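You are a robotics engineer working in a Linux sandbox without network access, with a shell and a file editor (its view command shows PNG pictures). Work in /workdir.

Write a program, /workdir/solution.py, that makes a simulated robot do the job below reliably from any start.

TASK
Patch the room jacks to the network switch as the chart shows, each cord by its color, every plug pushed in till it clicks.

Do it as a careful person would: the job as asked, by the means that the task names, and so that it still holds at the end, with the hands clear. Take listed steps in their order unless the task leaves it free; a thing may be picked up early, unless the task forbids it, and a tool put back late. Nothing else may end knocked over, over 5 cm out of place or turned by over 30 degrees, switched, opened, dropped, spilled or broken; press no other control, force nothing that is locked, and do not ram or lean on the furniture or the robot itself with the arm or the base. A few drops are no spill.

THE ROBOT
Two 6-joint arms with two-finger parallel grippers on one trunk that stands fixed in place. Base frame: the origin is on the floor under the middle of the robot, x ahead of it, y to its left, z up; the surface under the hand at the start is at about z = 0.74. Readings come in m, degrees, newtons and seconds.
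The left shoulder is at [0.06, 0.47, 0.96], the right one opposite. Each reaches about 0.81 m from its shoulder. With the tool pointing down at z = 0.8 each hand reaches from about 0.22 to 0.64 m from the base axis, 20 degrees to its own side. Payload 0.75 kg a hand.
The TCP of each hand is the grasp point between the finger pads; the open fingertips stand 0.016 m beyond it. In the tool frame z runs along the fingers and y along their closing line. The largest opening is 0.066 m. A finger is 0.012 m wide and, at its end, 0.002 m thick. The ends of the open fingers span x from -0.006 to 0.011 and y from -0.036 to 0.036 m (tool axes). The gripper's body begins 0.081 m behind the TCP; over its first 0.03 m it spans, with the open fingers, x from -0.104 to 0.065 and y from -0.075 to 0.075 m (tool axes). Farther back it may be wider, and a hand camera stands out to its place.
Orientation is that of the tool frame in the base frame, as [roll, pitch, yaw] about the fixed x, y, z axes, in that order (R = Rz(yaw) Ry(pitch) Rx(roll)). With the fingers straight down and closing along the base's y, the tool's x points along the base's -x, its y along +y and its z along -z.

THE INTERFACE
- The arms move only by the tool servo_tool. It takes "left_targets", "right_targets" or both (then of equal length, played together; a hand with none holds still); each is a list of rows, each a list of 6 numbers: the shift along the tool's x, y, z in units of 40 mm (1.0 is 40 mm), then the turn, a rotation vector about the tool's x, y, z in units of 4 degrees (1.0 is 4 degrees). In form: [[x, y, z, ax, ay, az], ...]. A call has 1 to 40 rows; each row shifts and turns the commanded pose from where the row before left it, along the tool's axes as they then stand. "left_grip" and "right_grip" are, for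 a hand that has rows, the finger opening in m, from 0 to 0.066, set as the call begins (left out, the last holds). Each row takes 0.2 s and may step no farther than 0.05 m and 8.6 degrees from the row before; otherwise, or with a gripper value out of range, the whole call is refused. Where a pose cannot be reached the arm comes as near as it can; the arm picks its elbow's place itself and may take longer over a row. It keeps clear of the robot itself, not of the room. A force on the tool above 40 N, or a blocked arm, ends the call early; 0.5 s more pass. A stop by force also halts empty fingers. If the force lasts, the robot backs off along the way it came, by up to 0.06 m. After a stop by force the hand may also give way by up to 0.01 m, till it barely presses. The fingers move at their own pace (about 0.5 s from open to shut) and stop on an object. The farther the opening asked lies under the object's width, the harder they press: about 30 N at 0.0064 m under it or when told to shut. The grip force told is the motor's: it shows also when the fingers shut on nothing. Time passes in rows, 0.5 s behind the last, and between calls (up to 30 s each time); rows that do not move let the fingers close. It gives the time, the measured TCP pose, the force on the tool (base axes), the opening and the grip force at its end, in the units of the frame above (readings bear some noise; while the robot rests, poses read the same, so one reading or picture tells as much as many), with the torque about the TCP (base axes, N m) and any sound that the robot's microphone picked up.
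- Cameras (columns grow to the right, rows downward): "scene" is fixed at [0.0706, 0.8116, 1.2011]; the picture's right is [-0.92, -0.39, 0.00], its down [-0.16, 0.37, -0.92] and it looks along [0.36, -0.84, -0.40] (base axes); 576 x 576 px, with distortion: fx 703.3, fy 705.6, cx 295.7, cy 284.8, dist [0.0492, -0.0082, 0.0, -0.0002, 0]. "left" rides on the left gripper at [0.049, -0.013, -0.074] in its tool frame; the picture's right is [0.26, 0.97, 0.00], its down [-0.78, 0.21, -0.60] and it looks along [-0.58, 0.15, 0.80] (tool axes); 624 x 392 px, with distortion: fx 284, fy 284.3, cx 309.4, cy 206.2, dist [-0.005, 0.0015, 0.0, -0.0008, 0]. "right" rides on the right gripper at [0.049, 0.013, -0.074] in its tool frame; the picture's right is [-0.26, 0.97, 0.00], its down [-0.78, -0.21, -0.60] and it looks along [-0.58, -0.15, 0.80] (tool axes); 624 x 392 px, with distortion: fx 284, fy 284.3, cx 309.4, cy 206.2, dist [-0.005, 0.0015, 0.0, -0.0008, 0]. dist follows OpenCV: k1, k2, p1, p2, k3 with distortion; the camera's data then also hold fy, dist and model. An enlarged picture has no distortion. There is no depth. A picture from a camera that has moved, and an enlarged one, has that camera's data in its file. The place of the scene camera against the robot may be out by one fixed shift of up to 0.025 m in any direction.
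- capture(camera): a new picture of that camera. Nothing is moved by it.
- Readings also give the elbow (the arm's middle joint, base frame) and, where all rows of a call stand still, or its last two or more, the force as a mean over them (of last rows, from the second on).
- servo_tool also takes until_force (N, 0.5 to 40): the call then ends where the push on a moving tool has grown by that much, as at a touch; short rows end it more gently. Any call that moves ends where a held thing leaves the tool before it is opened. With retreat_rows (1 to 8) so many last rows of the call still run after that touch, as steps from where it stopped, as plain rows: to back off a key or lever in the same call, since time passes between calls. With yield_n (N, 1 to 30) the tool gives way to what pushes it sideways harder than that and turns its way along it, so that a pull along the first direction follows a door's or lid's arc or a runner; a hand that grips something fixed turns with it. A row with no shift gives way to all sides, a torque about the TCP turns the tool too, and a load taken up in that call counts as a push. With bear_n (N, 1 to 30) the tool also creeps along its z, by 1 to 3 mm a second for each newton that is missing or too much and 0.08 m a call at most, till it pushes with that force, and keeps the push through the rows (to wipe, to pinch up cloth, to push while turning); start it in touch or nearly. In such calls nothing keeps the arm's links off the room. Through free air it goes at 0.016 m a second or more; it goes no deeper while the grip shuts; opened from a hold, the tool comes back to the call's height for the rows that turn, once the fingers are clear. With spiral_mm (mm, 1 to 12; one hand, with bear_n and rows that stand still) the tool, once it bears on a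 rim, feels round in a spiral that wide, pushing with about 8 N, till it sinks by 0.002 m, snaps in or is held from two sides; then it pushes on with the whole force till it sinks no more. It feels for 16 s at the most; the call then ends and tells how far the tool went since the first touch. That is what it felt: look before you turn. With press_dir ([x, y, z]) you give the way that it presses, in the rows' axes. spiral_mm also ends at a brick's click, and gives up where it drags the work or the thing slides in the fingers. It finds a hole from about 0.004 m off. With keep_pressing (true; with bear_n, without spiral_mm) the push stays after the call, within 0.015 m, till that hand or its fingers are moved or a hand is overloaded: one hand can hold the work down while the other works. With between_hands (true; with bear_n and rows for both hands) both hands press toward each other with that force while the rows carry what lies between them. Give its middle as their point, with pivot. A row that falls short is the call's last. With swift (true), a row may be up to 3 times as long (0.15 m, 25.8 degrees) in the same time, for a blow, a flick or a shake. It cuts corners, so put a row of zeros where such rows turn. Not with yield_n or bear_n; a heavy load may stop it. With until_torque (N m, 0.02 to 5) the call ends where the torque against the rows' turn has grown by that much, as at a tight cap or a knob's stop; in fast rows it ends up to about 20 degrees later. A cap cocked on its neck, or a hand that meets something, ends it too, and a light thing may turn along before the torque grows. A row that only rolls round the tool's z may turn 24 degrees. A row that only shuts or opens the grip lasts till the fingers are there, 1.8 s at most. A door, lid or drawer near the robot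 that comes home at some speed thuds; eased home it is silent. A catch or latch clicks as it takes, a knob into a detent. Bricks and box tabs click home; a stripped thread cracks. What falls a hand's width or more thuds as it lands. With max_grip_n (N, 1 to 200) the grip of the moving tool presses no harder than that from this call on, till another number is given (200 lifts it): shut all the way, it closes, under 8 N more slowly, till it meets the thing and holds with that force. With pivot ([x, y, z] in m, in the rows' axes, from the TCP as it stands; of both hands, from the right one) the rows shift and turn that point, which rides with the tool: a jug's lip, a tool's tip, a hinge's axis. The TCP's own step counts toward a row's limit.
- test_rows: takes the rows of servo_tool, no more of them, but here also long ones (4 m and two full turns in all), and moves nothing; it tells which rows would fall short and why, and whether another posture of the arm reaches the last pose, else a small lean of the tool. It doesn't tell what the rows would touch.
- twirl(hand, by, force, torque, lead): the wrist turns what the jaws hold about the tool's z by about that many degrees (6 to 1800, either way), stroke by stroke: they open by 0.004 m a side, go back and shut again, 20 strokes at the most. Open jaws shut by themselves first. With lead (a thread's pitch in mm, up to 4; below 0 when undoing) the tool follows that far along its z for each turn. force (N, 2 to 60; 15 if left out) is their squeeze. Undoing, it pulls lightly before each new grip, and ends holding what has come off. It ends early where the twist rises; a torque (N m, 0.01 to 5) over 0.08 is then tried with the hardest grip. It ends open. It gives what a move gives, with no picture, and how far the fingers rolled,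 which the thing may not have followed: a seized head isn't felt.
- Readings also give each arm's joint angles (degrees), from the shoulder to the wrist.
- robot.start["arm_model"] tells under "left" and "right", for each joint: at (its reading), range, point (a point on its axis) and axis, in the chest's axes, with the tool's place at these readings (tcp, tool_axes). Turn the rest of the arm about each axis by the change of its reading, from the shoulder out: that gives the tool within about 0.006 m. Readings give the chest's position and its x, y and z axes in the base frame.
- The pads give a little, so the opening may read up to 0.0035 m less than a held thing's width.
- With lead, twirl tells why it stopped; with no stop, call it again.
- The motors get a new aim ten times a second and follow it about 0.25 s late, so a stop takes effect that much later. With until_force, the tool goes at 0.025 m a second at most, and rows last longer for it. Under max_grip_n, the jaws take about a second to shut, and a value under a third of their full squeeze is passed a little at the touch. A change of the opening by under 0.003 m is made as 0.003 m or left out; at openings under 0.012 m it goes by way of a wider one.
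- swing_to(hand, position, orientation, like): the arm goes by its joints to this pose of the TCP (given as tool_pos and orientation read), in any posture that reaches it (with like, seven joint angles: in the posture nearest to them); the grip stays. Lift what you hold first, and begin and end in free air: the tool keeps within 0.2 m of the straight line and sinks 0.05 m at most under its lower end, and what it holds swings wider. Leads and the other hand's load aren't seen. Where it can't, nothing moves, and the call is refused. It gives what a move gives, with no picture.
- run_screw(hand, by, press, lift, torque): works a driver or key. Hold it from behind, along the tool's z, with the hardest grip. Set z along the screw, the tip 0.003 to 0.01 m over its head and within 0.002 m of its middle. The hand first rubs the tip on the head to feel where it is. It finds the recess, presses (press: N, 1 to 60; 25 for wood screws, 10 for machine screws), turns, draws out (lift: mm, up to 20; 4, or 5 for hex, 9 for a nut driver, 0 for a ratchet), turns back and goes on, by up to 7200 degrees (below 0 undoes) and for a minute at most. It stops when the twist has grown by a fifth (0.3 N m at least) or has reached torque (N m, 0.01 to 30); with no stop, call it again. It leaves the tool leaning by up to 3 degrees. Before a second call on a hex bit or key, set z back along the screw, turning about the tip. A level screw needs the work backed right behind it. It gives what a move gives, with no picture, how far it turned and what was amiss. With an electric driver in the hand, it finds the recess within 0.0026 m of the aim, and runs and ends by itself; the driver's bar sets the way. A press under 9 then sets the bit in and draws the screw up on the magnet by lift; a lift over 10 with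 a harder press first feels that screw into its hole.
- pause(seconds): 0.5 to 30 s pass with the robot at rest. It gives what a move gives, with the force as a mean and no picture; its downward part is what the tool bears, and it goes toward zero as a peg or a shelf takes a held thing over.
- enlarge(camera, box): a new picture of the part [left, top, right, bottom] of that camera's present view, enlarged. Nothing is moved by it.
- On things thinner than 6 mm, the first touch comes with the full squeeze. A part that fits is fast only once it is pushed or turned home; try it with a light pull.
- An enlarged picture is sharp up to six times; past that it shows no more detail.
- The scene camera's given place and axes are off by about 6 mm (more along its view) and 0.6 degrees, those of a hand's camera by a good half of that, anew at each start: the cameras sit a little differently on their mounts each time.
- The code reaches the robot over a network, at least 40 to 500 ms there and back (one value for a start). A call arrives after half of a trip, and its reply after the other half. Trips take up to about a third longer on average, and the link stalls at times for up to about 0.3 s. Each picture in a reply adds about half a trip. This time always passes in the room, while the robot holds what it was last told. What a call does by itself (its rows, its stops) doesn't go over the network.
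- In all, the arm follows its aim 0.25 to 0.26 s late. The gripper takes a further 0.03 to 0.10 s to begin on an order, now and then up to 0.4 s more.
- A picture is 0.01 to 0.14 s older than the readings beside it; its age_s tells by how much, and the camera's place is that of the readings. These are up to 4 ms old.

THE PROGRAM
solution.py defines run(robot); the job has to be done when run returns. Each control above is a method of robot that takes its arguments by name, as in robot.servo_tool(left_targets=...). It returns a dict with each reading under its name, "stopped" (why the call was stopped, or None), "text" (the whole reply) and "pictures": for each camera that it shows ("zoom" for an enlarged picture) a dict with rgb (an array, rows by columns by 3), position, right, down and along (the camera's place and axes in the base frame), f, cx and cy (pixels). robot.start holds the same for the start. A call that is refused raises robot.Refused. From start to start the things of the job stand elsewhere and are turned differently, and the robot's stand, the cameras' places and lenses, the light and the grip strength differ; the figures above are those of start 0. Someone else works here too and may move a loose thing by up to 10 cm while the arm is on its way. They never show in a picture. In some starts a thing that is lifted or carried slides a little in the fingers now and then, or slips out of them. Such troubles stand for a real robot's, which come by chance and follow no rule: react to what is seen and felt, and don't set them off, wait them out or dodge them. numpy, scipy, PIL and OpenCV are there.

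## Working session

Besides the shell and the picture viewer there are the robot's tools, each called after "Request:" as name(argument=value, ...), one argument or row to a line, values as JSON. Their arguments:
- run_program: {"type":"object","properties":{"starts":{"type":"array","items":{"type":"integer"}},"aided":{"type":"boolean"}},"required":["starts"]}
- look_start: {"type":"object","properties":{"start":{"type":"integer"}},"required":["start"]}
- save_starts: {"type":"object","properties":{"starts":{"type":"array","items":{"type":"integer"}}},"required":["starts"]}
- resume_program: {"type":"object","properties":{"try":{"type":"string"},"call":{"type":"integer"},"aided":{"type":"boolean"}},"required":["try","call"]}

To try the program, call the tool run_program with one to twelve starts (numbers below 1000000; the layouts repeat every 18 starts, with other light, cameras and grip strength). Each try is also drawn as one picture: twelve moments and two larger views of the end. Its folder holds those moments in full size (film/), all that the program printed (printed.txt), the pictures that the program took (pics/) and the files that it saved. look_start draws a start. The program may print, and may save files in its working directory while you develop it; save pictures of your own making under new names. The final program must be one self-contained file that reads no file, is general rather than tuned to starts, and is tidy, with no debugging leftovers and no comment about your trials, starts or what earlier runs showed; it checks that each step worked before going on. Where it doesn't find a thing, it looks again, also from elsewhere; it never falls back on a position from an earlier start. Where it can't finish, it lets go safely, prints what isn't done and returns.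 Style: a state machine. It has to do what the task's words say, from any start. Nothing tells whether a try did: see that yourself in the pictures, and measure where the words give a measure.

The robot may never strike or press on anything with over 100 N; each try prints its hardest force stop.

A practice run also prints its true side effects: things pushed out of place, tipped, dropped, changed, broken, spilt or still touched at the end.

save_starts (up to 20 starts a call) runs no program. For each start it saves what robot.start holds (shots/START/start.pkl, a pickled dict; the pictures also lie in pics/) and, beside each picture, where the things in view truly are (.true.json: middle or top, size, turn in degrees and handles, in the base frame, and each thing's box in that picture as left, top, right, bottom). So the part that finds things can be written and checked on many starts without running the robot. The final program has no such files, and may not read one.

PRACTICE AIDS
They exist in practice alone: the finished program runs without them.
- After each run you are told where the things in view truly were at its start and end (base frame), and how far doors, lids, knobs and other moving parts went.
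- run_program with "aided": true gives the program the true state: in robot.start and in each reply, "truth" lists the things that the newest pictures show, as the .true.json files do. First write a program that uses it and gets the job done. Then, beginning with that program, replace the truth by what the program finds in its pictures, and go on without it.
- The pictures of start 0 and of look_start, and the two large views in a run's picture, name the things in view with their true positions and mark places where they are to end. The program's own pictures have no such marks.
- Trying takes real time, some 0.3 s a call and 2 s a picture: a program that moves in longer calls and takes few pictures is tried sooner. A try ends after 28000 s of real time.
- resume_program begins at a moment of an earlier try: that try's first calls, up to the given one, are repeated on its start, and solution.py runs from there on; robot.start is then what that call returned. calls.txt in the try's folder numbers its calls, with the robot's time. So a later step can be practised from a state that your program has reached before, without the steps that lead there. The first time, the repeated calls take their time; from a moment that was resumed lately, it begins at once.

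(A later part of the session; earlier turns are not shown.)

```bash
cd /workdir; cat src/30_arm.py; grep -n "^def \|^class \|    def " src/20_view.py
```

```text
# ---------------------------------------------------------------- arms

UPPER_ARM, FOREARM, HAND = np.array([0.0596, 0, 0.3]), 0.3, 0.2
JOINT_LOW = np.array([-172, -100, 16, -140, 10, -170]) * DEG
JOINT_HIGH = np.array([172, 68.5, 172, 140, 122, 170]) * DEG
JOINT_STIFFNESS = np.array([155, 220, 400, 52, 120, 30])
# The arm's weight is shared by elbow, wrist and TCP. Sag and loaded play are per metre of its lever.
WEIGHT_SHARES = np.array([0.157, 0.572, 0.271])
JOINT_SAG = np.array([0, 3.11, 1.59, 6.95, 3.58, 0]) * DEG
JOINT_PLAY = np.array([0.147, 0.429, 0.514, 0.08, 0.172, 0.085]) * DEG
LOADED_PLAY = np.array([0, 1.593, -0.545, 0, 0, 0]) * DEG
LEAST_JOINT_STEP = 0.025 * DEG
FINGERS_DOWN = np.diag([-1.0, 1.0, -1.0, 1.0])
WIDE_OPEN = 66 * MM


class Setback(Exception):
    """A step didn't work out."""


class Snag(Setback):
    """The hand, or what it holds, is caught on something."""


def leaning(position, yaw=0.0, pitch=0.0):
    """A tool pose with the fingers down, leaning by the pitch toward the heading given as yaw."""
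    return frame(position, 0, -pitch, yaw) @ FINGERS_DOWN


def facing(tool):
    """The heading of a tool pose, as leaning takes it."""
    return np.arctan2(-tool[0, 1], tool[1, 1]) / DEG


def turn_y(angle):
    return np.array([[np.cos(angle), 0, np.sin(angle)], [0, 1, 0], [-np.sin(angle), 0, np.cos(angle)]])


def turn_z(angle):
    return np.array([[np.cos(angle), -np.sin(angle), 0], [np.sin(angle), np.cos(angle), 0], [0, 0, 1]])


def joint_margin(joints):
    return np.minimum(joints - JOINT_LOW, JOINT_HIGH - joints).min() / DEG


class Arm:
    """An arm with its hand camera. Poses are true ones: its readings, less their known errors."""

    def __init__(self, robot, name):
        self.robot, self.name, self.side = robot, name, 1 if name == "left" else -1
        start = robot.start
        self.shoulder = np.add(start["chest position"], start["arm_model"][name]["point"][1]).round(2)
        self.errors, self.clicked = np.zeros(12), False
        self.read(start)
        self.command = self.joints + self.slack(self.joints)[0]
        picture = start["pictures"][name]
        self.mount = inverse(self.forward(self.joints)) @ camera_pose(picture)
        self.cast = View(picture, self.mount, self.opening).finger_cast()
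        self.mount = inverse(fit_fingers([self.view_of(picture)])[0]) @ self.mount
        self.lens = self.view_of(picture)

    def read(self, reply):
        angles = np.delete(reply[self.name + "_joint angles"], 2) * DEG * [-self.side, 1, 1, -self.side, 1, -self.side]
        self.joints = self.solve(frame(reply[self.name + "_tool_pos"], *reply[self.name + "_orientation"]), angles)
        self.opening = reply[self.name + "_grip_width"]
        self.force = np.array(reply.get(self.name + "_mean force", reply[self.name + "_contact_force"]))  #D
        self.listen(reply)

    def listen(self, reply):
        heard = [line for line in reply["text"].splitlines() if line.startswith("heard")]
        self.clicked |= any("snap" in line or "click" in line for line in heard)
        return reply

    # ---- kinematics

    def forward(self, joints):
        base = turn_z(joints[0])
        forearm = base @ turn_y(joints[1] + joints[2])
        pose = np.eye(4)
        pose[:3, :3] = forearm @ turn_z(joints[3]) @ turn_y(joints[4]) @ turn_z(joints[5])
        pose[:3, 3] = self.shoulder + base @ turn_y(joints[1]) @ UPPER_ARM + FOREARM * forearm[:, 2] + HAND * pose[:3, 2]
        return pose

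    def wrist(self, pose):
        return pose[:3, 3] - HAND * pose[:3, 2] - self.shoulder

    def solve(self, pose, like=None):
        """The joint angles of a pose as it is read, with the wrist bent down or nearest to the given angles."""
        wrist = self.wrist(pose)
        upper, crank = np.linalg.norm(UPPER_ARM), np.arctan2(UPPER_ARM[0], UPPER_ARM[2])
        bend = np.arccos(np.clip((wrist @ wrist - upper ** 2 - FOREARM ** 2) / (2 * upper * FOREARM), -1, 1))
        waist = np.arctan2(wrist[1], wrist[0])
        lift = np.arctan2(np.hypot(*wrist[:2]), wrist[2]) - np.arctan2(FOREARM * np.sin(bend), upper + FOREARM * np.cos(bend))
        hand = (turn_z(waist) @ turn_y(lift + bend)).T @ pose[:3, :3]
        joints = np.array([waist, lift - crank, bend + crank, np.arctan2(hand[1, 2], hand[0, 2]),
                           np.arccos(np.clip(hand[2, 2], -1, 1)), np.arctan2(hand[2, 1], -hand[2, 0])])
        if like is None:
            return joints
        flipped = joints * [1, 1, 1, 1, -1, 1] + [0, 0, 0, np.pi, 0, np.pi]
        return like + min((wrap((each - like) / DEG) * DEG for each in (joints, flipped)), key=np.linalg.norm)

    def pose_at(self, joints, errors):
        return self.forward(joints + errors[:6]) @ from_vector(errors[6:])

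    def joints_for(self, pose, like=None):
        like = None if like is None else like + self.errors[:6]
        return self.solve(pose @ inverse(from_vector(self.errors[6:])), like) - self.errors[:6]

    @property
    def pose(self):
        return self.pose_at(self.joints, self.errors)

    def margin(self, poses):
        """How far, in degrees, the joints stay within their ranges at all of the poses."""
        return joint_margin(np.array([self.joints_for(pose) for pose in poses]))

    def slack(self, joints):
        """How far each joint hangs behind its command by weight, and how far friction lets it trail besides."""
        def height(angles):
            pose = self.forward(angles)
            return WEIGHT_SHARES @ [(turn_y(angles[1]) @ UPPER_ARM)[2], self.wrist(pose)[2], pose[2, 3]]

        levers = slopes(height, joints)
        return JOINT_SAG * levers, JOINT_PLAY + LOADED_PLAY * abs(levers)

    def track(self, start, goals, step):
        """Joint angles that take the TCP along straight lines through the goals, the wrist turning evenly."""
        track = [start]
        for goal in goals:
            start, end = track[-1], self.joints_for(goal, track[-1])
            if abs(end - start).max() > 25 * DEG:
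                end = self.joints_for(goal)
            origin = self.pose_at(start, self.errors)[:3, 3]
            count = int(np.ceil(max(np.linalg.norm(goal[:3, 3] - origin) / step, abs(end - start).max() / DEG / 7, 1)))
            for share in np.arange(1, count + 1) / count:
                between = start + share * (end - start)
                pose = self.pose_at(between, self.errors)
                pose[:3, 3] = origin + share * (goal[:3, 3] - origin)
                track.append(self.joints_for(pose, between))
        return np.array(track)

    # ---- moving

    def play(self, commands, grip=None):
        """Sends the arm through these commands (joint angles), a row each. Tells whether all of them ran."""
        poses = [self.forward(joints) for joints in [self.command, *commands]]
        rows = []
        for before, after in zip(poses, poses[1:]):
            change = to_vector(inverse(before) @ after)
            count = int(max(1, np.ceil(np.linalg.norm(change[:3]) / 0.048), np.ceil(np.linalg.norm(change[3:]) / DEG / 8.4)))
            between = [before @ from_vector(change * k / count) for k in range(count + 1)]
            rows += [(to_vector(inverse(a) @ b) / spread(40, 4)).round(6).tolist() for a, b in zip(between, between[1:])]
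        options = {} if grip is None else {self.name + "_grip": float(grip)}
        for first in range(0, len(rows), 40):
            reply = self.robot.servo_tool(**{self.name + "_targets": rows[first:first + 40]}, **options)
            self.read(reply)
            if reply["stopped"] or "out of reach" in reply["text"]:
                self.command = self.joints + (0 if reply["stopped"] else self.slack(self.joints)[0])
                return False
        self.command = self.solve(poses[-1], self.joints)
        return True

    def travel(self, *goals, step=30 * MM, free=True, grip=None):
        """Moves along straight lines through the goals, each joint led by its sag and its play.
        At the end the play is taken out of the command again, so that the arm doesn't creep on."""
        origin, reached, way, commands = self.pose, self.joints, np.zeros(6), []
        for joints in self.track(self.joints, goals, step)[1:]:
            moving = abs(joints - reached) > LEAST_JOINT_STEP
            new_way = np.where(moving, np.sign(joints - reached), way)
            sag, play = self.slack(joints)
            if step <= 10 * MM and (new_way != way).any():
                commands.append(reached + sag + 0.85 * new_way * play)
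            way, reached = new_way, np.where(moving, joints, reached)
            commands.append(np.minimum(reached + sag + way * play, JOINT_HIGH + 1.4 * DEG))
        if not self.play(commands + commands[-1:] * 2 + [reached + sag], grip):
            raise Snag(f"the {self.name} arm's move was cut short")
        note("   travel", self.name, "miss", ((self.pose - goals[-1])[:3, 3] / MM).round(1), "lag", ((self.joints - reached) / DEG).round(2), self.force.round())  #D
        if free:
            # After a short move the model knows the arm's place about as well as a reading does.
            doubt = distance(origin, goals[-1]) / (60 * MM) + distance(self.pose, goals[-1]) / (4 * MM)
            self.joints = reached + min(1.0, 0.2 + doubt) * (self.joints - reached)
            self.command = self.joints + sag

    def press(self, goals, forces):
        """Pushes at each goal in turn with its force (base axes). The joints are unequally soft, so each is led
        by its own share of the load: a command that only lay deeper would also push sideways."""
        joints, commands = self.joints, []
        for goal, force in zip(goals, forces):
            before, joints = joints, self.joints_for(goal, joints)
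            ahead = self.joints_for(shifted(goal, MM * unit(force)), joints) - before
            sag, play = self.slack(joints)
            load = slopes(lambda angles: self.forward(angles)[:3, 3] @ force, joints)
            commands.append(joints + sag + np.clip(ahead / LEAST_JOINT_STEP, -1, 1) * play + load / JOINT_STIFFNESS)
        return self.play(commands + commands[-1:] * 3)

    def relax(self):
        return self.play([self.joints + self.slack(self.joints)[0]] * 3)

    def grip(self, opening):
        self.play([self.command] * 4, opening)

    # ---- looking

    def view_of(self, picture):
        return View(picture, self.mount, self.opening, self.cast)

    def look(self):
        return self.view_of(self.listen(self.robot.capture(camera=self.name))["pictures"][self.name])

    def look_closely(self, points):
        """An enlarged view of the points (tool frame)."""
        view = self.lens
        pixels = view.project(points)
        low, high = np.maximum(pixels.min(0), 0), np.minimum(pixels.max(0), view.size)
        size = view.size * np.clip(((high - low) / view.size).max(), 1 / 6, 1)
        corner = np.clip((low + high - size) / 2, 0, view.size - size)
        box = [int(round(value)) for value in (*corner, *(corner + size))]
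        return self.view_of(self.listen(self.robot.enlarge(camera=self.name, box=box))["pictures"]["zoom"])


class Calibration:
    """Learns the panel's place and each arm's reading errors from what the hand cameras see."""

    ARM_SPREAD = np.concatenate([np.full(6, 2 * DEG), spread(4, 1.5)])

    def __init__(self, arms, panel):
        self.arms = arms
        self.state = np.concatenate([panel[:2, 3], [heading(panel) * DEG], np.zeros(24)])
        self.covariance = np.diag(np.concatenate([[0.1, 0.1, 10 * DEG], self.ARM_SPREAD, self.ARM_SPREAD]) ** 2)
        self.last_joints = {arm: arm.joints for arm in arms}

    @staticmethod
    def panel_in(state):
        return frame((state[0], state[1], JACK_Z), yaw=state[2] / DEG)

    @property
    def panel(self):
        return self.panel_in(self.state)

    def learn_panel(self, arm, seen, middle, deviations):
        """Takes in the panel's pose in the tool frame, as it was seen around the middle (panel frame)."""
        self.learn(arm, lambda tool, panel: to_vector(inverse(panel @ frame(middle)) @ tool @ seen @ frame(middle)), deviations)

    def learn_height(self, arm, seen):
        """Takes in the pose, in the tool frame, of a plug that lies on the table."""
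        self.learn(arm, lambda tool, _: apply(tool @ seen, BOOT.mean(0))[2:] - LYING_Z, np.array([3 * MM]))

    def learn(self, arm, misfit_of, deviations):
        first = 3 + 12 * self.arms.index(arm)
        own = slice(first, first + 12)

        def misfit(state):
            return misfit_of(arm.pose_at(arm.joints, state[own]), self.panel_in(state))

        note("   calib misfit", arm.name, (misfit(self.state) / spread(1, 1)[:len(deviations)]).round(1))  #D
        moved = min(1.0, np.linalg.norm(arm.joints - self.last_joints[arm]) / (30 * DEG))
        self.last_joints[arm] = arm.joints
        self.covariance[own, own] += moved * np.diag((0.07 * self.ARM_SPREAD) ** 2)
        state = self.state
        for _ in range(2):
            jacobian = slopes(misfit, state).T
            doubt = jacobian @ self.covariance @ jacobian.T + np.diag(deviations ** 2)
            gain = self.covariance @ jacobian.T @ np.linalg.inv(doubt)
            state = self.state - gain @ (misfit(state) + jacobian @ (self.state - state))
        self.state, self.covariance = state, self.covariance - gain @ jacobian @ self.covariance
        for index, each in enumerate(self.arms):
            each.errors = state[3 + 12 * index:15 + 12 * index]
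3:class View:
6:    def __init__(self, picture, mount, opening, cast=(0.0, 0.0)):
23:    def hide(self, parts):
31:    def finger_cast(self):
37:    def project(self, points):
42:    def rays(self, pixels):
46:    def eye(self, pose):
50:    def likeness(self, name):
65:    def cords(self, colours):
71:    def of_colour(self, colour):
78:def sample(image, pixels):
87:class Edges:
93:    def __init__(self, points, tangents, outward, image, kind, least, masked=True):
97:    def normals(self, view, pose):
104:    def search(self, view, pose, reach):
130:def straight_edges(segments, spacing):
142:def fit_pose(views, outline, pose, deviations, reaches_mm, prior=None):
175:def best_shift(view, edges, pose, shifts):
192:def finger_edges(view, image, least):
200:def fit_fingers(views):
224:def jack_corners(jack):
229:def box_of(jacks):
233:def jack_edges(view, jacks, spacing=1.0 * MM):
242:def panel_outline(view, empty_jacks):
253:def jack_outline(jack, empty_jacks):
255:    def outline(view, _):
263:def match_jack(view, pose, wide):
279:def middle_in_sight(view, pose):
285:def dark_spots(view, tool):
302:def even_rows(places):
318:def panel_from_row(view, tool, places, row):
328:    def misfit(change):
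336:def dark_jacks(view, pose):
345:def search_panel(view, tool):
370:def box_outline(eye, box, rounding, spacing):
389:def corner_outline(eye, box, rounding):
403:def cone_outline(eye, spacing):
414:def contact_outline():
423:def unhidden(eye, outline):
435:def plug_outlines(eye, spacing):
442:def plug_by_colour(colour):
443:    def outline(view, pose):
449:def plug_by_contrast(masked, depth=0.0):
451:    def outline(view, pose):
462:def rate_plug(view, colour, pose, shifts):
484:def shift_onto_plug(view, colour, pose, wide):
492:def turned(plug, roll=0.0, pitch=0.0, yaw=0.0):
497:def levelled(plug):
502:def match_plug(view, colour, level, angles, wide, depths):
514:def fit_plug(view, starts, deviations, masked=True, depth=0.0):
525:def contact_contrast(view, pose):
541:def right_way_round(view, pose):
548:def refit_plug(view, colour, pose):
556:def find_plug(view, tool, colour, pose, wide):
568:def fit_held_plug(view, pose, depth=0.0):
576:def shortfalls(view, panel, jacks):
590:def boot_places(view, tool, colour, middle, half_size):
606:def match_cord(view, colour, pose, wide):
619:class TopView:
625:    def __init__(self, panel):
632:    def add(self, view, tool):
641:    def at(self, image, points):
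644:    def clutter(self, points, but=None):
648:    def follow(self, colour, starts, length, taken=np.zeros((0, 3))):
677:    def starts_at(self, plug):
683:    def tail(self, colour, plug, seated):
691:    def far_end(self, colour, plug):
705:def near(points, others, reach):
709:def pose_along(before, place, after):
720:def lettering(view, pixels):
739:def jack_label(view, panel, jack):
744:def level_lines(mask):
757:def chart_cells(view, panel):
759:    def pixels_of(places):
763:    def whole(line):
784:def same_word(word, labels):
```

```bash
cd /workdir; sed -n 484,718p src/20_view.py; cat dev/header.py dev/job.py | head -120
```

```text
def shift_onto_plug(view, colour, pose, wide):
    """The pose, shifted by up to that much to where a plug explains the picture best, and its rating."""
    shifts = grid(*[np.linspace(-wide, wide, 9)] * 3)
    rating = rate_plug(view, colour, pose, shifts)
    best = (rating - np.linalg.norm(shifts, axis=1)).argmax()
    return shifted(pose, shifts[best]), rating[best]


def turned(plug, roll=0.0, pitch=0.0, yaw=0.0):
    """A plug's pose, turned about the middle of its boot."""
    return plug @ frame(BOOT.mean(0), roll, pitch, yaw) @ frame(-BOOT.mean(0))


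def levelled(plug):
    """A plug's pose with the boot where it is, but neither rolled nor pitched."""
    return frame(apply(plug, BOOT.mean(0)), yaw=heading(plug)) @ frame(-BOOT.mean(0))


def match_plug(view, colour, level, angles, wide, depths):
    """Tries a level plug (tool frame) turned by each of the angles, and shifted across and along the line of sight.
    Gives the best pose for each, as (rating, pose), the best first."""
    sight = unit(apply(level, BOOT.mean(0)) - view.mount[:3, 3])
    across, steps = unit(np.cross(sight, view.mount[:3, 0])), np.arange(-wide, wide + 0.1 * MM, 2 * MM)
    shifts, found = grid(steps, steps, depths) @ [across, np.cross(sight, across), sight], []
    for pose in (turned(level, *each) for each in angles):
        rating = rate_plug(view, colour, pose, shifts)
        found.append((rating.max(), shifted(pose, shifts[rating.argmax()])))
    return sorted(found, key=lambda match: -match[0])


def fit_plug(view, starts, deviations, masked=True, depth=0.0):
    """The best fit of a plug (tool frame) from several start poses, and the share of its outline that fits."""
    best = (starts[0], 0.0)
    for start in starts:
        pose, share, count = fit_pose([view], plug_by_contrast(masked, depth), start, deviations, (1.2, 0.7, 0.4, 0.25, 0.25), starts[0])
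        best = max(best, (pose, share * min(1.0, count / 40)), key=lambda fit: fit[1])
        if best[1] > 0.8:
            break
    return best


def contact_contrast(view, pose):
    """How strongly the contacts' stripes show on the top of the nose; None if that isn't in sight."""
    across = np.linspace(-4, 4, 49) * MM
    points = grid(np.linspace(9.6, 12.2, 5) * MM, across, [NOSE[1, 2]])
    eye, pixels = view.eye(pose), view.project(apply(pose, points))
    hidden = behind_box(eye, points, BOOT) | (sample(view.clear, pixels) < 0.5)
    stripe = np.linalg.norm(pixels[6] - pixels[0])
    if eye[2] < 0.3 * np.linalg.norm(eye) or stripe < 3.5 or hidden.mean() > 0.6:
        return None
    tone = sample(view.tone[..., 2], pixels).reshape(5, -1)
    window = np.hanning(len(across)) * ~hidden.reshape(5, -1)
    mean = (tone * window).sum() / window.sum()
    waves = np.exp(2j * np.pi * across / (CONTACT_Y[1] - CONTACT_Y[0]))
    return 2 * abs(((tone - mean) * window * waves).sum(1)).sum() / window.sum() / mean


def right_way_round(view, pose):
    """The outline of a plug is the same upside down; its contacts tell which way it lies."""
    flipped = pose @ frame(roll=180)
    top, bottom = contact_contrast(view, pose), contact_contrast(view, flipped)
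    return flipped if (top is not None and top < LEAST_CONTACT_CONTRAST) or (bottom or 0) > LEAST_CONTACT_CONTRAST else pose


def refit_plug(view, colour, pose):
    """The Sighting of a plug whose pose is roughly known."""
    deviations = spread(5, (8, 7, 12))
    rough, _, _ = fit_pose([view], plug_by_colour(colour), pose, deviations, (3, 2, 1))
    fit, share = fit_plug(view, [rough, pose] + [rough @ frame((x * MM, 0, 0)) for x in (-2, 2)], deviations)
    return Sighting(fit, share, rate_plug(view, colour, fit, np.zeros((1, 3)))[0])


def find_plug(view, tool, colour, pose, wide):
    """The Sighting of a plug near the pose, which may also be rolled, propped up or hanging on other cords."""
    plain = refit_plug(view, colour, shift_onto_plug(view, colour, pose, wide)[0])
    found = [plain]
    if plain.share < 0.8 or plain.rating < 0.7:
        angles = grid((0, 30, 60), (-25, 0, 20, 40, 60), (-24, -12, 0, 12, 24))
        for _, start in match_plug(view, colour, inverse(tool) @ levelled(tool @ plain.pose), angles, 10 * MM, np.arange(-45, 16, 15) * MM)[:5]:
            found += [refit_plug(view, colour, start @ frame(roll=roll)) for roll in (0, 90)]
    best = max(found, key=lambda each: each.share + each.rating - (each is not plain) * (0.05 + max(0, 0.75 - each.share)))
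    return best._replace(pose=right_way_round(view, best.pose))


def fit_held_plug(view, pose, depth=0.0):
    """The plug may have slid between the pads, or swivelled about them."""
    pivot = frame(apply(inverse(pose), BETWEEN_TIPS) * [1, 0, 1])
    changes = sorted(itertools.product((0, -2, 2), (0, -2, 2), (0, -7, 7, -15, 15)), key=lambda c: abs(c[0]) + abs(c[1]) + abs(c[2]) / 4)
    starts = [pose @ pivot @ frame((x * MM, 0, z * MM), pitch=pitch) @ inverse(pivot) for x, z, pitch in changes]
    return fit_plug(view, starts, spread((3, 0.7, 3), (2, 8, 2)), masked=False, depth=depth)


def shortfalls(view, panel, jacks):
    """For those of the plugged jacks whose plugs show: how much farther each stands out than the deepest of them."""
    depths = {}
    for jack, colour in jacks.items():
        starts = [panel @ frame((depth - NOSE[1, 0], JACK_Y[jack], 0)) for depth in SEATED_DEPTH - np.array([0, -2, 2, 4, 6, 8, 10]) * MM]
        pose, share = fit_plug(view.of_colour(colour), starts, spread((3, 1.5, 0.1), (1, 2, 2)), depth=SEATED_DEPTH)
        boot = sample(view.likeness(colour), view.project(apply(pose, grid([-21, -17, -13, -9, -5], [-4, 0, 4], [6]) * MM))).mean()
        note("  seated", jack, colour, rpy(inverse(starts[0]) @ pose), round(share, 2), round(float(boot), 2))  #D
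        snap(f"seated{jack}", view, [(plugpts(view, pose), (0, 255, 255))])  #D
        if share > 0.55 and boot > 0.6:
            depths[jack] = (inverse(panel) @ pose)[0, 3]
    return {jack: max(depths.values()) - depth for jack, depth in depths.items()} if len(depths) > 1 else {}


def boot_places(view, tool, colour, middle, half_size):
    """Places on the table, within the given rectangle, where the colour lies thicker than a cord."""
    xs, ys = (np.arange(m - h, m + h, MM) for m, h in zip(middle, half_size))
    points = grid(xs, ys, [TABLE_Z + BOOT[1, 2]]).reshape(len(xs), len(ys), 3)
    seen = sample(view.likeness(colour) * view.clear, view.project(apply(inverse(tool), points)))
    thick = cv2.GaussianBlur(seen, (0, 0), 4.5)
    peaks = np.argwhere((thick == cv2.dilate(thick, np.ones((13, 13), np.uint8))) & (thick > 0.5))
    places = []
    for index in sorted(map(tuple, peaks), key=lambda at: -thick[at]):
        if all(np.linalg.norm(points[index] - other) > 7 * MM for other in places):
            places.append(points[index])
    return places


# ---------------------------------------------------------------- cords

def match_cord(view, colour, pose, wide):
    """The pose of a place on a cord, moved aside and turned onto the cord that shows there, and its rating (up to 1)."""
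    strips = grid([-5, -1.3, 0, 1.3, 5], np.linspace(-11, 11, 12), [-4])[:, [1, 0, 2]].reshape(5, -1, 3) * MM
    changes = grid(np.arange(-wide, wide + 0.1 * MM, 0.5 * MM), np.arange(-30, 31, 6))
    poses = [pose @ frame((0, aside, 0), yaw=yaw) for aside, yaw in changes]
    pixels = view.project(np.array([apply(each, strips) for each in poses]))
    clear = sample(view.clear, pixels)
    shares = (sample(view.likeness(colour), pixels) * clear).sum(2) / np.maximum(clear.sum(2), 7)
    rating = shares @ [-0.5, 0.33, 0.34, 0.33, -0.5]
    best = (rating - abs(changes) @ [8, 0.001]).argmax()
    return poses[best], rating[best]


class TopView:
    """The cords on the table before the panel, put together from several views. Places are given in the base frame."""

    CELL, STRIDE = 1.5 * MM, 6 * MM
    AXES = np.arange(-0.33, 0.012, CELL), np.arange(-0.48, 0.48, CELL)

    def __init__(self, panel):
        self.origin = panel @ frame((self.AXES[0][0], self.AXES[1][0], 0))
        self.places = apply(panel, grid(*self.AXES, [TABLE_Z + CORD_RADIUS - JACK_Z])).reshape(len(self.AXES[0]), -1, 3)
        self.colours = np.zeros((*self.places.shape[:2], len(COLOURS)), np.float32)
        self.steepness = np.zeros(self.places.shape[:2], np.float32)
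        self.eyes = []

    def add(self, view, tool):
        """Each place is taken from the view that looks down on it most steeply."""
        eye, pixels = apply(tool, view.mount[:3, 3]), view.project(apply(inverse(tool), self.places))
        steepness = unit(eye - self.places)[..., 2] * (sample(view.clear, pixels) > 0.99)
        better = steepness > 1.1 * self.steepness
        self.colours[better] = np.stack([sample(view.likeness(colour), pixels) for colour in COLOURS], -1)[better]
        self.steepness[better] = steepness[better]
        self.eyes.append(eye)

    def at(self, image, points):
        return sample(image, apply(inverse(self.origin), points)[..., 1::-1] / self.CELL)

    def clutter(self, points, but=None):
        """The share of the points (last axis but one) that have a cord or a plug under them, but of the given colour."""
        return (self.at(self.colours, points) * [colour != but for colour in COLOURS]).max(-1).mean(-1)

    def follow(self, colour, starts, length, taken=np.zeros((0, 3))):
        """The way that a cord takes, under other things too, from one of the start poses on: points a stride apart.
        It only crosses itself and the points that are taken by its other end."""
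        own = np.ascontiguousarray(self.colours[..., COLOURS.index(colour)])
        covered = cv2.dilate(np.maximum(self.colours.sum(2) - own, self.steepness == 0), np.ones((3, 3), np.uint8))
        ways, angles = np.array([start[None, :3, 3] for start in starts]), np.array([heading(start) for start in starts])
        scores, lost, best = 0 * angles, 0 * angles, (0, ways[0])
        for _ in range(int(length / self.STRIDE)):
            before, turns = grid(np.arange(len(ways)), [-24, -16, -8, -3, 0, 3, 8, 16, 24]).T
            angles = angles[before] + turns
            ahead, aside = (np.column_stack([np.cos(a * DEG), np.sin(a * DEG), 0 * a]) for a in (angles, angles + 90))
            ends = ways[before, -1] + self.STRIDE * ahead
            passed = near(ends, ways[before, :-3], 6 * MM) | near(ends, taken, 6 * MM)
            ridge = self.at(own, ends) - np.minimum(*[self.at(own, ends + side * 9 * MM * aside) for side in (1, -1)])
            bare = (ridge > 0.25) & ~passed
            hidden = ~bare & (passed | (self.at(covered, ends) > 0.5) | (self.at(own, ends) > 0.5))
            scores = scores[before] + np.select([bare, hidden], [0.5 + 0.5 * ridge, 0.6], -0.4) - 0.8 * (turns / 24) ** 2
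            lost = np.select([bare, hidden], [0, lost[before] + 1], lost[before] + 4)
            if lost.min() > 10:
                break
            order = np.argsort(-scores)
            _, distinct = np.unique(np.column_stack([ends / (2 * MM), angles / 12])[order].round(), axis=0, return_index=True)
            order = order[np.sort(distinct)]
            keep = np.concatenate([order[lost[order] == count][:15 if count else 70] for count in range(11)])
            ways = np.concatenate([ways[before[keep]], ends[keep, None]], axis=1)
            angles, scores, lost = angles[keep], scores[keep], lost[keep]
            best = max([best, *zip(scores[lost == 0], ways[lost == 0])], key=lambda each: each[0])
        return best[1]

    def starts_at(self, plug):
        """Poses from which the cord of a plug may be seen to leave; that of a plugged one hangs above the table."""
        ends = [apply(plug, (CONE[0, 0], aside * MM, 0)) for aside in (0, -2.5, 2.5, -5, 5)]
        shown = [eye + (end - eye) * (LYING_Z - eye[2]) / (end[2] - eye[2]) for eye in self.eyes for end in ends]
        return [frame(place, yaw=heading(plug) + 180 + yaw) for place in shown for yaw in (0, -15, 15)]

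    def tail(self, colour, plug, seated):
        """Places where the cord lies bare behind a plug of the given pose, away from the cord's seated plug, if any:
        poses that point toward the plug, and how far along the cord they are."""
        taken = np.vstack([np.zeros((0, 3))] + [self.follow(colour, self.starts_at(pose), 0.2) for pose in seated])
        way = self.follow(colour, self.starts_at(plug), 0.22, taken)[:25]
        bare = (self.at(self.colours, way)[:, COLOURS.index(colour)] > 0.35) & ~near(way, taken, 9 * MM)
        return [(pose_along(*way[k - 1:k + 2][::-1]), k * self.STRIDE) for k in range(2, len(way) - 1, 2) if bare[k - 1:k + 2].all()]

    def far_end(self, colour, plug):
        """About where a plug of the cord lies, given the pose of its other plug or None; None if the cord can't be followed."""
        if plug is None:
            shown = self.places[(self.colours[..., COLOURS.index(colour)] > 0.7) & (abs(self.AXES[1]) < 0.35)]
            starts = [frame(place, yaw=yaw) for place in shown[::len(shown) // 12 + 1] for yaw in range(0, 360, 15)]
        else:
            starts = self.starts_at(plug)
        way = self.follow(colour, starts, CORD_LENGTH) if starts else []
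        note("  far end", colour, len(way))  #D
        if len(way) * self.STRIDE < CORD_LENGTH * (0.1 if plug is None else 0.5):
            return None
        return pose_along(*way[-9:-6]) @ frame((-CONE[0, 0], 0, 0))


def near(points, others, reach):
    return (np.linalg.norm(others - points[:, None], axis=2) < reach).any(1)


def pose_along(before, place, after):
    return frame((*place[:2], LYING_Z), yaw=np.arctan2(*(after - before)[1::-1]) / DEG)


# ---------------------------------------------------------------- chart

# The plane behind the panel in which the chart is sought (panel frame), and the chart's layout in its own units.
CHART_AREA = np.array([[0.245, -0.42, -0.03], [0.245, 0.42, 0.2]])
CHART_LINE, CHART_ROW, CHART_CELLS, CHART_CELL_HEIGHT = 160, 36, ((-98, -6), (175, 258)), 27

import pickle as _pickle, time as _time, traceback as _tb
import numpy as _np
_np.set_printoptions(precision=2, suppress=True, linewidth=200)
_LOG = []
_STATE = {"n": 0, "file": None, "shots": 0, "t": 0, "most": 1300, "began": _time.time(), "seconds": 4200}
def extra(r):
    return [l for l in r["text"].split("\n") if not l.startswith(("stops so far", "t:", "left_", "right_", "chest", "left joints", "right joints"))]
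def note(*a):
    if _STATE["file"]: print(f"[{_STATE['n']}]", *a, file=_STATE["file"], flush=True)
def rpy(T):
    return _np.r_[T[:3, 3] * 1000, Rotation.from_matrix(T[:3, :3]).as_euler("xyz", degrees=True)].round(1)
def snap(name, v, items=()):
    if not _STATE["file"]: return
    im = (255 * (v.rgb[..., ::-1] / 255.) ** 0.7).astype(_np.uint8).copy()
    for P, col in items:
        for p in v.project(P): cv2.circle(im, tuple(p.round().astype(int)), 1 if v.focal > 500 else 0, col, -1)
    cv2.imwrite(f"s{_STATE['n']:04d}_{name}.jpg", im[::-1, ::-1], [1, 88])
def plugpts(v, T):
    return apply(T, _np.vstack([e.points[::2] for e in plug_by_contrast(False)(v, T)[:4]]))
def keep(name, obj):
    if _STATE["file"]: _LOG.append((_STATE["n"], "keep", name, _pickle.loads(_pickle.dumps(obj))))
class Recorder:
    def __init__(s, robot):
        s._r = robot; s.start = robot.start; s.Refused = robot.Refused; s.truth = robot.start.get("truth")
        _STATE["file"] = open("log.txt", "w"); s._store("start", {}, robot.start)
    def _store(s, name, k, r):
        q = dict(r); q["pictures"] = {c: {a: b for a, b in p.items() if a != "rgb"} for c, p in (r.get("pictures") or {}).items()}
        _LOG.append((_STATE["n"], name, k, q))
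    def __getattr__(s, name):
        def call(**k):
            if _STATE["n"] >= _STATE["most"] or _time.time() - _STATE["began"] > _STATE["seconds"]: raise SystemError("call budget")
            r = getattr(s._r, name)(**k); _STATE["n"] += 1; s._store(name, k, r)
            if r.get("truth") is not None: s.truth = r["truth"]
            if name not in ("capture", "enlarge") and extra(r): note("  !!", extra(r))
            return r
        return call
    def close(s):
        _pickle.dump(_LOG, open("log.pkl", "wb"))
def truths(job, colour):
    return [(t['centre'], t['yaw'], t['tilt']) for t in (getattr(job.robot, 'truth', None) or []) if t['name'] == colour + ' plug']
def show_tip(job, tag):
    a = job.arm; note("  tip", tag, rpy(inverse(plug_in(job.jack, 0)) @ a.pose @ job.held), a.force.round(), a.clicked)
def show_plan(job):
    p = job.plan; g = Rotation.from_matrix((p.grasp.tool @ FINGERS_DOWN)[:3, :3]).as_euler("XYZ", degrees=True).round()
    note("PLAN", p.arm.name, p.plug.colour, rpy(inverse(job.panel) @ p.plug.pose), "jack", p.jack, "grasp", g, round(p.grasp.opening * 1000), "rest", None if p.resting is None else rpy(inverse(job.panel) @ p.resting), round(p.cost, 1), "" if p.plug.sure else "VAGUE", f"TAIL{distance(p.grasp.spot, _np.eye(4)) * 1000:.0f}" if p.grasp.widths == ON_CORD else "CONE" if p.grasp.widths == ON_CONE else "")
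def show_table(job):
    t = job.table; keep("table", (t.panel, dict(t.filled), [tuple(p) for p in t.plugs], None, [a.errors for a in job.arms]))
    top = t.top; pal = _np.array([[255,80,0],[0,0,255],[0,200,0],[0,220,255]], _np.float32)
    im = _np.clip(top.colours @ pal + (top.steepness > 0)[..., None] * 60 * (1 - top.colours.sum(2, keepdims=True)), 0, 255).astype(_np.uint8)
    for p in t.plugs:
        for q in apply(inverse(top.origin) @ p.pose, _np.vstack([corners(BOOT), corners(NOSE)[4:]]))[:, 1::-1] / top.CELL: cv2.circle(im, tuple(q.round().astype(int)), 1, (255, 255, 255) if p.sure else (255, 0, 255), -1)
    if _STATE['file']: cv2.imwrite(f"t{_STATE['n']:04d}_top.png", im[::-1, ::-1][:, 70:-70])
def logged_run(robot):
    robot = Recorder(robot)
    try: Job(robot).run()
    except SystemError: note('CUT OFF'); print('cut off by the development budget')
    except Exception: note(_tb.format_exc()); raise
    finally: robot.close()
run = logged_run
```

```bash
cd /workdir; cat tmp/k.sh tmp/s.sh tmp/tt.py tmp/jj.py tmp/ed.py; ls runs | tail -30; for s in 54 57; do echo == $s; tmp/k.sh 031 $s | head -50; done
```

```text
#!/bin/sh
# k.sh RUN START : compact plan lines
/workdir/tmp/s.sh $1_start$2 | sed "s/the plug is not where it was/GONE/; s/the fingers don't hold the plug/MISS/; s/another cord is caught in the fingers/CAUGHT/; s/the hand has no room at the jack/NOROOM/; s/the plug sits badly in the fingers/BADHOLD/; s/the fingers came down on something/ONTOP/; s/no plug that can be taken was seen/NONE/g; s/\['stopped in row [^!]*/FSTOP /; s/the [a-z]* arm's move was cut short/CUT/; s/\[.[a-z]* hand out of reach[^!]*/REACH /; s/\['heard: thud'\]/THUD/; s/yellow/y/; s/green/g/; s/blue/b/; s/red/r/; s/-0,/0,/g; s/,-0)/,0)/g; s/ aim//; s/ rest/ /" | tr '\n' '|'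 ; echo
#!/bin/sh
# s.sh run: one line per plan with what followed
for d in /workdir/runs/$1*; do echo "== $d"; python3 - $d <<'PY'
import sys,re
line=''
for l in open(sys.argv[1]+'/log.txt'):
    l=re.sub(r'\s+',' ',l.strip()); n=l.split(']')[0][1:]
    if ' PLAN ' in l:
        print(line); m=re.match(r'\[(\d+)\] PLAN (\w)\w+ (\w+) \[(.*?)\] jack (\d+) grasp \[(.*?)\] (\d+) rest (None|\[.*?\])',l)
        f=lambda s,ix:','.join('%.0f'%float(s.strip('[]').split()[i]) for i in ix)
        line=f"{m[1]} {m[2].upper()} {m[3]}({f(m[4],(0,1,5))})>{m[5]} g({f(m[6],(0,1,2))})"+('' if m[8]=='None' else f" rest({f(m[8],(0,1,5))})")+''.join(' '+w for w in re.findall(r'VAGUE|TAIL\d+|CONE',l))
    elif 'SETBACK' in l: line+=f" !{n}:"+l.split('SETBACK')[1][:60]
    elif 'STATE aim' in l: line+=' aim'
    elif 'STATE release' in l: line+=' OK'+last
    elif 'STATE verify' in l or 'STATE withdraw' in l: line+=' '+l.split()[-1]+n
    elif 'NOTE' in l: line+=' '+l
    elif ' tip ' in l and ' N ' in l: last='@'+l.split()[2]
    elif '!!' in l and 'snap' not in l: line+=f" {n}:"+l.split('!!')[1][:40]
print(line)
PY
done
import sys,cv2,glob,numpy as np
# tt.py run cols start:call,call : top views nearest to the calls
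run=sys.argv[1]; cols=int(sys.argv[2]); ims=[]
for a in sys.argv[3:]:
    s,ns=a.split(':'); fs=sorted(glob.glob(f'/workdir/runs/{run}_start{s}/t*_top.png')); num=lambda f:int(f.split('/')[-1][1:5])
    for n in ns.split(','):
        f=min(fs,key=lambda f:abs(num(f)-int(n))); im=cv2.imread(f)[:,40:-40].copy(); cv2.putText(im,f'{s}:{num(f)}',(3,14),0,0.45,(255,255,255),1); ims.append(np.pad(im,((1,1),(1,1),(0,0)),constant_values=200))
H,W=ims[0].shape[:2]; rows=(len(ims)+cols-1)//cols; M=np.zeros((rows*H,cols*W,3),np.uint8)
for k,i in enumerate(ims): M[k//cols*H:k//cols*H+H,k%cols*W:k%cols*W+W]=i
cv2.imwrite('/workdir/tmp/m.png',M)
import sys,cv2,glob,numpy as np
# jj.py run cols scale start:call[:name] ... : montage over several starts
run=sys.argv[1]; cols=int(sys.argv[2]); sc=float(sys.argv[3]); ims=[]
for a in sys.argv[4:]:
    p=a.split(':'); d=sorted(glob.glob(f'/workdir/runs/{run}_start{p[0]}'))[0]
    for n in p[1].split(','):
        if n[0]=='p':
            sys.path.insert(0,'/workdir/dev'); import replay; replay.load(f'{run}_start{p[0]}'); fs=[replay.FILES[d][int(n[1:])]]
        else: fs=sorted(glob.glob(f'{d}/s{int(n):04d}_*.jpg'))[:1]
        for f in fs:
            im=cv2.imread(f)
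            if '/pics/' in f: im=(255*(im/255.)**.7).astype(np.uint8)[::-1,::-1].copy()
            if sc!=1: im=cv2.resize(im,None,fx=sc,fy=sc,interpolation=cv2.INTER_AREA if sc<1 else cv2.INTER_CUBIC)
            cv2.putText(im,p[0]+':'+f.split('/')[-1][:-4],(3,14),0,0.5,(0,255,255),1); ims.append(im)
H=max(i.shape[0] for i in ims);W=max(i.shape[1] for i in ims); rows=(len(ims)+cols-1)//cols
M=np.zeros((rows*H,cols*W,3),np.uint8)
for k,i in enumerate(ims): M[k//cols*H:k//cols*H+i.shape[0],k%cols*W:k%cols*W+i.shape[1]]=i
cv2.imwrite('/workdir/tmp/m.png',M)
class Ed:
    def __init__(s,name): s.p='/workdir/src/'+{'g':'10_geometry','v':'20_view','a':'30_arm','p':'40_plan','j':'50_job'}[name]+'.py'; s.s=open(s.p).read()
    def rep(s,a,b,all=False):
        assert a in s.s,a
        assert all or s.s.count(a)==1,('many',a)
        s.s=s.s.replace(a,b); return s
    def between(s,a,b,new):
        i=s.s.index(a); j=s.s.index(b,i); s.s=s.s[:i]+new+s.s[j:]; return s
    def save(s): open(s.p,'w').write(s.s)
027_start36
027_start37
027_start38
027_start39
027_start40
027_start41
027_start42
027_start43
027_start44
027_start45
028_start39
028_start42
029_start39
029_start41
030_start46
030_start47
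030_start48
030_start49
031_start47
031_start50
031_start51
031_start52
031_start53
031_start54
031_start55
031_start56
031_start57
031_start58
031_start60
031_start61
== 54
== /workdir/runs/031_start54||58 L g(-32,-94,61)>7 g(-22,-18,0) OK@16|94 L g(-23,-50,16)>3 g(16,-38,0) !106: take MISS|116 L g(-13,-20,25)>3 g(-8,-32,0) OK@12|153 L r(-59,88,-53)>1 g(0,-18,0) !167: carry NOROOM|181 L r(-91,182,-45)>1 g(-8,-25,0) OK@12|216 L r(-55,64,-23)>8 g(0,-38,0) OK@12|260 R b(-164,-58,114)>6 g(0,-32,0) (-115,0,90)|287 L b(-142,-5,115)>6 g(0,0,180) (-100,20,90) CONE|323 L b(-113,19,100)>6 g(0,-11,-159) (-160,120,100) TAIL43|372 L b(-170,119,126)>6 g(13,18,180) (-100,160,101)|411 L b(-119,148,109)>6 g(0,-25,0) OK@16|462 L y(-174,20,-82)>5 g(0,0,0) (-115,-20,-82) VAGUE TAIL48|493 L y(-113,-29,-83)>5 g(0,-25,0) OK@12|538 L y(-237,-37,-104)>10 g(-13,-18,0) (-160,-180,-78)|569 R y(-154,-178,-79)>10 g(0,-25,0) OK@12|608 L b(-237,-60,-176)>0 g(25,0,180) (-205,60,-176) CONE|635 L b(-203,64,163)>0 g(0,0,180) (-145,220,113) CONE|637 L b(-204,65,164)>0 g(-25,0,180) (-190,120,88) CONE|666 L b(-236,66,159)>0 g(25,0,180) (-115,160,109) CONE|668 L b(-236,69,158)>0 g(0,0,-177) (-130,160,108) TAIL48|694 L b(-141,145,115)>0 g(25,0,180) (-115,200,90) CONE|718 L b(-121,184,100)>0 g(0,-16,15) (-145,180,100) TAIL41 !720: peek GONE|727 L b(-120,184,100)>0 g(0,-15,-165) (-145,180,100) TAIL43 !729: peek GONE|736 L b(-120,186,100)>0 g(0,-15,12) (-145,180,100) TAIL57 !738: peek GONE|745 L b(-121,184,100)>0 g(-40,0,180) (-160,180,75) CONE|747 L b(-123,186,101)>0 g(25,0,180) (-115,240,101) CONE|771 L b(-110,230,96)>0 g(0,-11,15) (-130,220,96) TAIL41 !773: peek GONE|780 L b(-109,231,96)>0 g(0,-10,-165) (-130,220,96) TAIL43 !782: peek GONE|789 L b(-109,230,96)>0 g(0,-10,12) (-130,220,96) TAIL56 !791: peek GONE|798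 L b(-109,230,96)>0 g(16,-6,17) (-130,220,96) TAIL41 !800: peek GONE|807 L b(-110,230,96)>0 g(-5,9,15) (-130,220,71) TAIL43|834 L b(-144,215,102)>0 g(0,0,9) (-160,180,102) TAIL48 846: FSTOP !846: take MISS|857 L b(-144,215,102)>0 g(25,0,180) (-100,200,102) CONE|882 L b(-99,189,97)>0 g(8,2,22) (-130,160,97) TAIL43 !884: peek GONE|891 L b(-99,188,97)>0 g(0,-22,27) (-130,160,72) TAIL39 !893: peek GONE|900 L b(-99,188,97)>0 g(-5,-3,14) (-115,160,72) TAIL41 !902: peek GONE|909 L b(-99,189,97)>0 g(-17,-26,-170) (-115,160,97) TAIL43 !911: peek GONE|918 L b(-98,187,97)>0 g(-8,2,-163) (-130,160,72) TAIL39 !920: peek GONE|927 L b(-99,189,97)>0 g(0,-22,15) (-130,160,97) TAIL41 !929: peek GONE|936 L b(-99,189,97)>0 g(-12,-45,-168) (-115,160,97) TAIL43 !938: peek GONE|945 L b(-99,188,97)>0 g(0,-22,-157) (-130,160,97) TAIL39 !947: peek GONE|954 L b(-100,188,97)>0 g(-5,-3,14) (-115,160,97) TAIL41 !956: peek GONE|963 L b(-99,189,97)>0 g(-17,-25,-172) (-115,160,97) TAIL43 !965: peek GONE|972 L b(-99,188,97)>0 g(0,-22,15) (-130,160,97) TAIL39 !974: peek GONE|981 L b(-100,188,97)>0 g(8,2,22) (-130,160,97) TAIL41 !983: peek GONE|990 L b(-99,189,97)>0 g(-17,-26,-169) (-130,160,97) TAIL91 !992: peek GONE|999 L b(-99,188,97)>0 g(-6,2,-166) (-115,160,97) TAIL39 !1001: peek GONE|1008 L b(-100,188,97)>0 g(-13,-45,-170) (-130,160,97) TAIL77 !1010: peek GONE|1017 L b(-99,189,97)>0 g(0,-22,12) (-145,180,97) TAIL103 !1019: peek GONE|1026 L b(-99,188,97)>0 g(9,2,21) (-130,160,97) TAIL39 !1028: peek GONE|1035 L b(-100,188,97)>0 g(-17,-26,-170) (-130,160,97) TAIL77 !1037: peek GONE|1044 L b(-100,189,97)>0 g(-6,-3,17) (-115,160,72) TAIL55 !1046: peek GONE|1053 L b(-99,188,97)>0 g(0,-22,-162) (-130,160,97) TAIL39 !1055: peek GONE|1062 L b(-100,189,97)>0 g(-5,-3,14) (-115,160,72) TAIL41 !1064: peek GONE|1071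 L b(-100,189,97)>0 g(-12,-45,-168) (-130,160,97) TAIL43 !1073: peek GONE|1080 L b(-99,188,97)>0 g(4,7,-153) (-130,160,97) TAIL38 !1082: peek GONE|1089 L b(-102,189,97)>0 g(-17,-26,-169) (-115,160,97) TAIL41 !1091: peek GONE|1098 L b(-99,189,97)>0 g(-7,2,-165) (-115,160,72) TAIL55 !1100: peek GONE|1107 L b(-99,188,97)>0 g(-8,2,-163) (-115,160,72) TAIL39 !1109: peek GONE|1116 L b(-99,188,97)>0 g(-13,-45,-170) (-130,160,97) TAIL77 !1118: peek GONE|1125 L b(-100,189,97)>0 g(-6,-3,17) (-130,160,72) TAIL55 !1127: peek GONE|1134 L b(-99,188,97)>0 g(0,-22,18) (-130,160,97) TAIL39 !1136: peek GONE|1143 L b(-100,188,97)>0 g(9,2,20) (-130,160,97) TAIL41 !1145: peek GONE|1152 L b(-100,189,97)>0 g(-8,2,-163) (-130,160,72) TAIL55 !1154: peek GONE|1161 L b(-99,188,97)>0 g(-6,-3,15) (-115,160,72) TAIL39 !1163: peek GONE|1170 L b(-99,188,97)>0 g(-17,-25,-172) (-130,160,97) TAIL77 !1172: peek GONE|1179 L b(-99,189,97)>0 g(0,-22,12) (-145,180,97) TAIL103 !1181: peek GONE|1188 L b(-99,188,97)>0 g(0,-22,-162) (-130,160,97) TAIL39 !1190: peek GONE|1197 L b(-99,188,97)>0 g(-6,2,-166) (-115,160,97) TAIL42 !1199: peek GONE|1206 L b(-99,189,97)>0 g(-12,-45,-168) (-115,160,97) TAIL43 !1208: peek GONE|1215 L b(-98,188,97)>0 g(-17,-26,-169) (-115,160,97) TAIL39 !1217: peek GONE|1224 L b(-99,189,97)>0 g(0,-22,15) (-130,160,97) TAIL41 !1226: peek GONE|1233 L b(-99,189,97)>0 g(-17,-26,-169) (-130,160,97) TAIL91 !1235: peek GONE|1242 L b(-98,188,97)>0 g(9,2,21) (-130,160,97) TAIL39 !1244: peek GONE|1251 L b(-99,188,97)>0 g(-17,-26,-170) (-115,160,97) TAIL41 !1253: peek GONE|1260 L b(-99,189,97)>0 g(-17,-26,-169) (-115,160,97) TAIL55 !1262: peek GONE|1269 L b(-99,187,97)>0 g(-6,-3,15) (-115,160,72) TAIL39 !1271: peek GONE|1278 L b(-99,188,97)>0 g(-12,-46,-166) (-145,180,97) TAIL77 !1280: peek GONE|1287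 L b(-99,189,97)>0 g(-6,-3,17) (-115,160,72) TAIL55 !1289: peek GONE|1296 L b(-99,190,97)>0 g(0,-22,-164) (-130,160,97) TAIL39 !1298: peek GONE|
== 57
== /workdir/runs/031_start57||55 L r(-52,82,-54)>1 g(0,-25,0) OK@12|97 L r(-101,59,-52)>8 g(0,-38,0) 121: FSTOP |138 L g(-77,-8,92)>7 g(-8,-18,0) 162: FSTOP |176 L g(-122,-9,88)>3 g(0,-18,0) OK@12|222 L y(-145,20,-93)>5 g(0,-25,0) OK@16|273 L y(-214,33,-89)>10 g(0,-32,0) (-145,-240,-64)|311 R y(-140,-238,-74)>10 g(0,-32,0) OK@12|355 L b(-242,37,147)>6 g(28,-25,0) 372: REACH !372: carry CUT|388 L b(-215,9,149)>6 g(28,-25,0) !402: carry BADHOLD 403: REACH !404: lay_back CUT 406: ['left hand out of reach, approached as !406: recover the left arm's move was cut short 408: ['left hand out of reach, approached as !408: recover the left arm's move was cut short|415 L b(-205,31,140)>6 g(0,18,180) (-190,80,90)|417 L b(-207,31,140)>6 g(0,0,180) (-190,80,90) CONE !429: take MISS|440 L b(-216,41,141)>6 g(-13,18,180) (-100,180,116)|469 L b(-93,171,82)>6 g(-16,-38,0) !480: take MISS|490 L b(-93,171,82)>6 g(-16,-25,0) !501: take MISS|513 L b(-94,171,82)>6 g(0,0,0) (-130,140,82) CONE|539 L b(-143,140,82)>6 g(0,0,10) (-175,100,82) TAIL48 !552: take MISS|564 L b(-121,144,82)>6 g(0,0,12) (-160,120,82) TAIL120|593 L b(-158,115,83)>6 g(25,0,180) (-145,180,83) CONE|620 L b(-140,158,86)>6 g(25,0,180) (-160,180,86) CONE|647 L b(-151,164,92)>6 g(0,0,0) (-175,140,92) TAIL49|673 L b(-170,141,95)>6 g(0,0,4) (-190,100,95) TAIL48|700 L b(-195,96,98)>6 g(-25,0,180) (-190,160,98) CONE|727 L b(-184,152,100)>6 g(0,0,0) (-205,120,100) CONE|753 L b(-210,112,102)>6 g(25,0,180) (-175,100,102) CONE|755 L b(-213,113,107)>6 g(0,0,3) (-175,100,82) TAIL48|783 L b(-178,102,92)>6 g(36,-18,0) !796: take MISS|810 L b(-78,-94,-30)>6 g(0,-41,-7) (-115,-120,-56) TAIL33 !824: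 lay_down CAUGHT 825: FSTOP |870 L b(-208,96,107)>6 g(0,0,-177) (-115,40,57) TAIL48|907 L b(-122,62,58)>6 g(0,-8,11) (-100,40,58) TAIL54 !921: take MISS 922: FSTOP |941 L b(-155,80,80)>6 g(0,0,9) (-115,40,56) VAGUE TAIL96 951: REACH !951: approach CUT|971 L b(-145,92,81)>6 g(25,0,180) (-115,40,81) CONE !985: take MISS|1010 L b(-147,108,82)>6 g(0,0,3) (-115,40,57) TAIL72|1046 L b(-129,79,61)>6 g(0,-32,0)|1049 R b(-128,84,60)>6 g(1,-29,35) (-115,40,60) TAIL107|1084 L b(-136,47,60)>6 g(25,0,180) (-100,40,60) CONE|1116 L b(-100,50,49)>6 g(0,-10,12) (-115,160,49) TAIL42|1172 L b(-129,158,79)>6 g(0,0,3) (-145,180,79) TAIL48|1211 L b(-143,172,88)>6 g(0,0,180) (-115,180,88) TAIL49|1249 L b(-106,179,84)>6 g(0,-7,15) (-130,120,59) TAIL39 1262: FSTOP |
```

```bash
cd /workdir; python3 tmp/tt.py 031 4 54:58,116,216,260,323,411,462,538,608,635,694,718; ls runs/031_start54 | head -5; ls runs/031_start54/film
```

```text
calls.txt
film
film.png
log.pkl
log.txt
00_0s.png
01_58s.png
02_114s.png
03_207s.png
04_334s.png
05_519s.png
06_754s.png
07_934s.png
08_1162s.png
09_1515s.png
10_1864s.png
11_2213s.png
```

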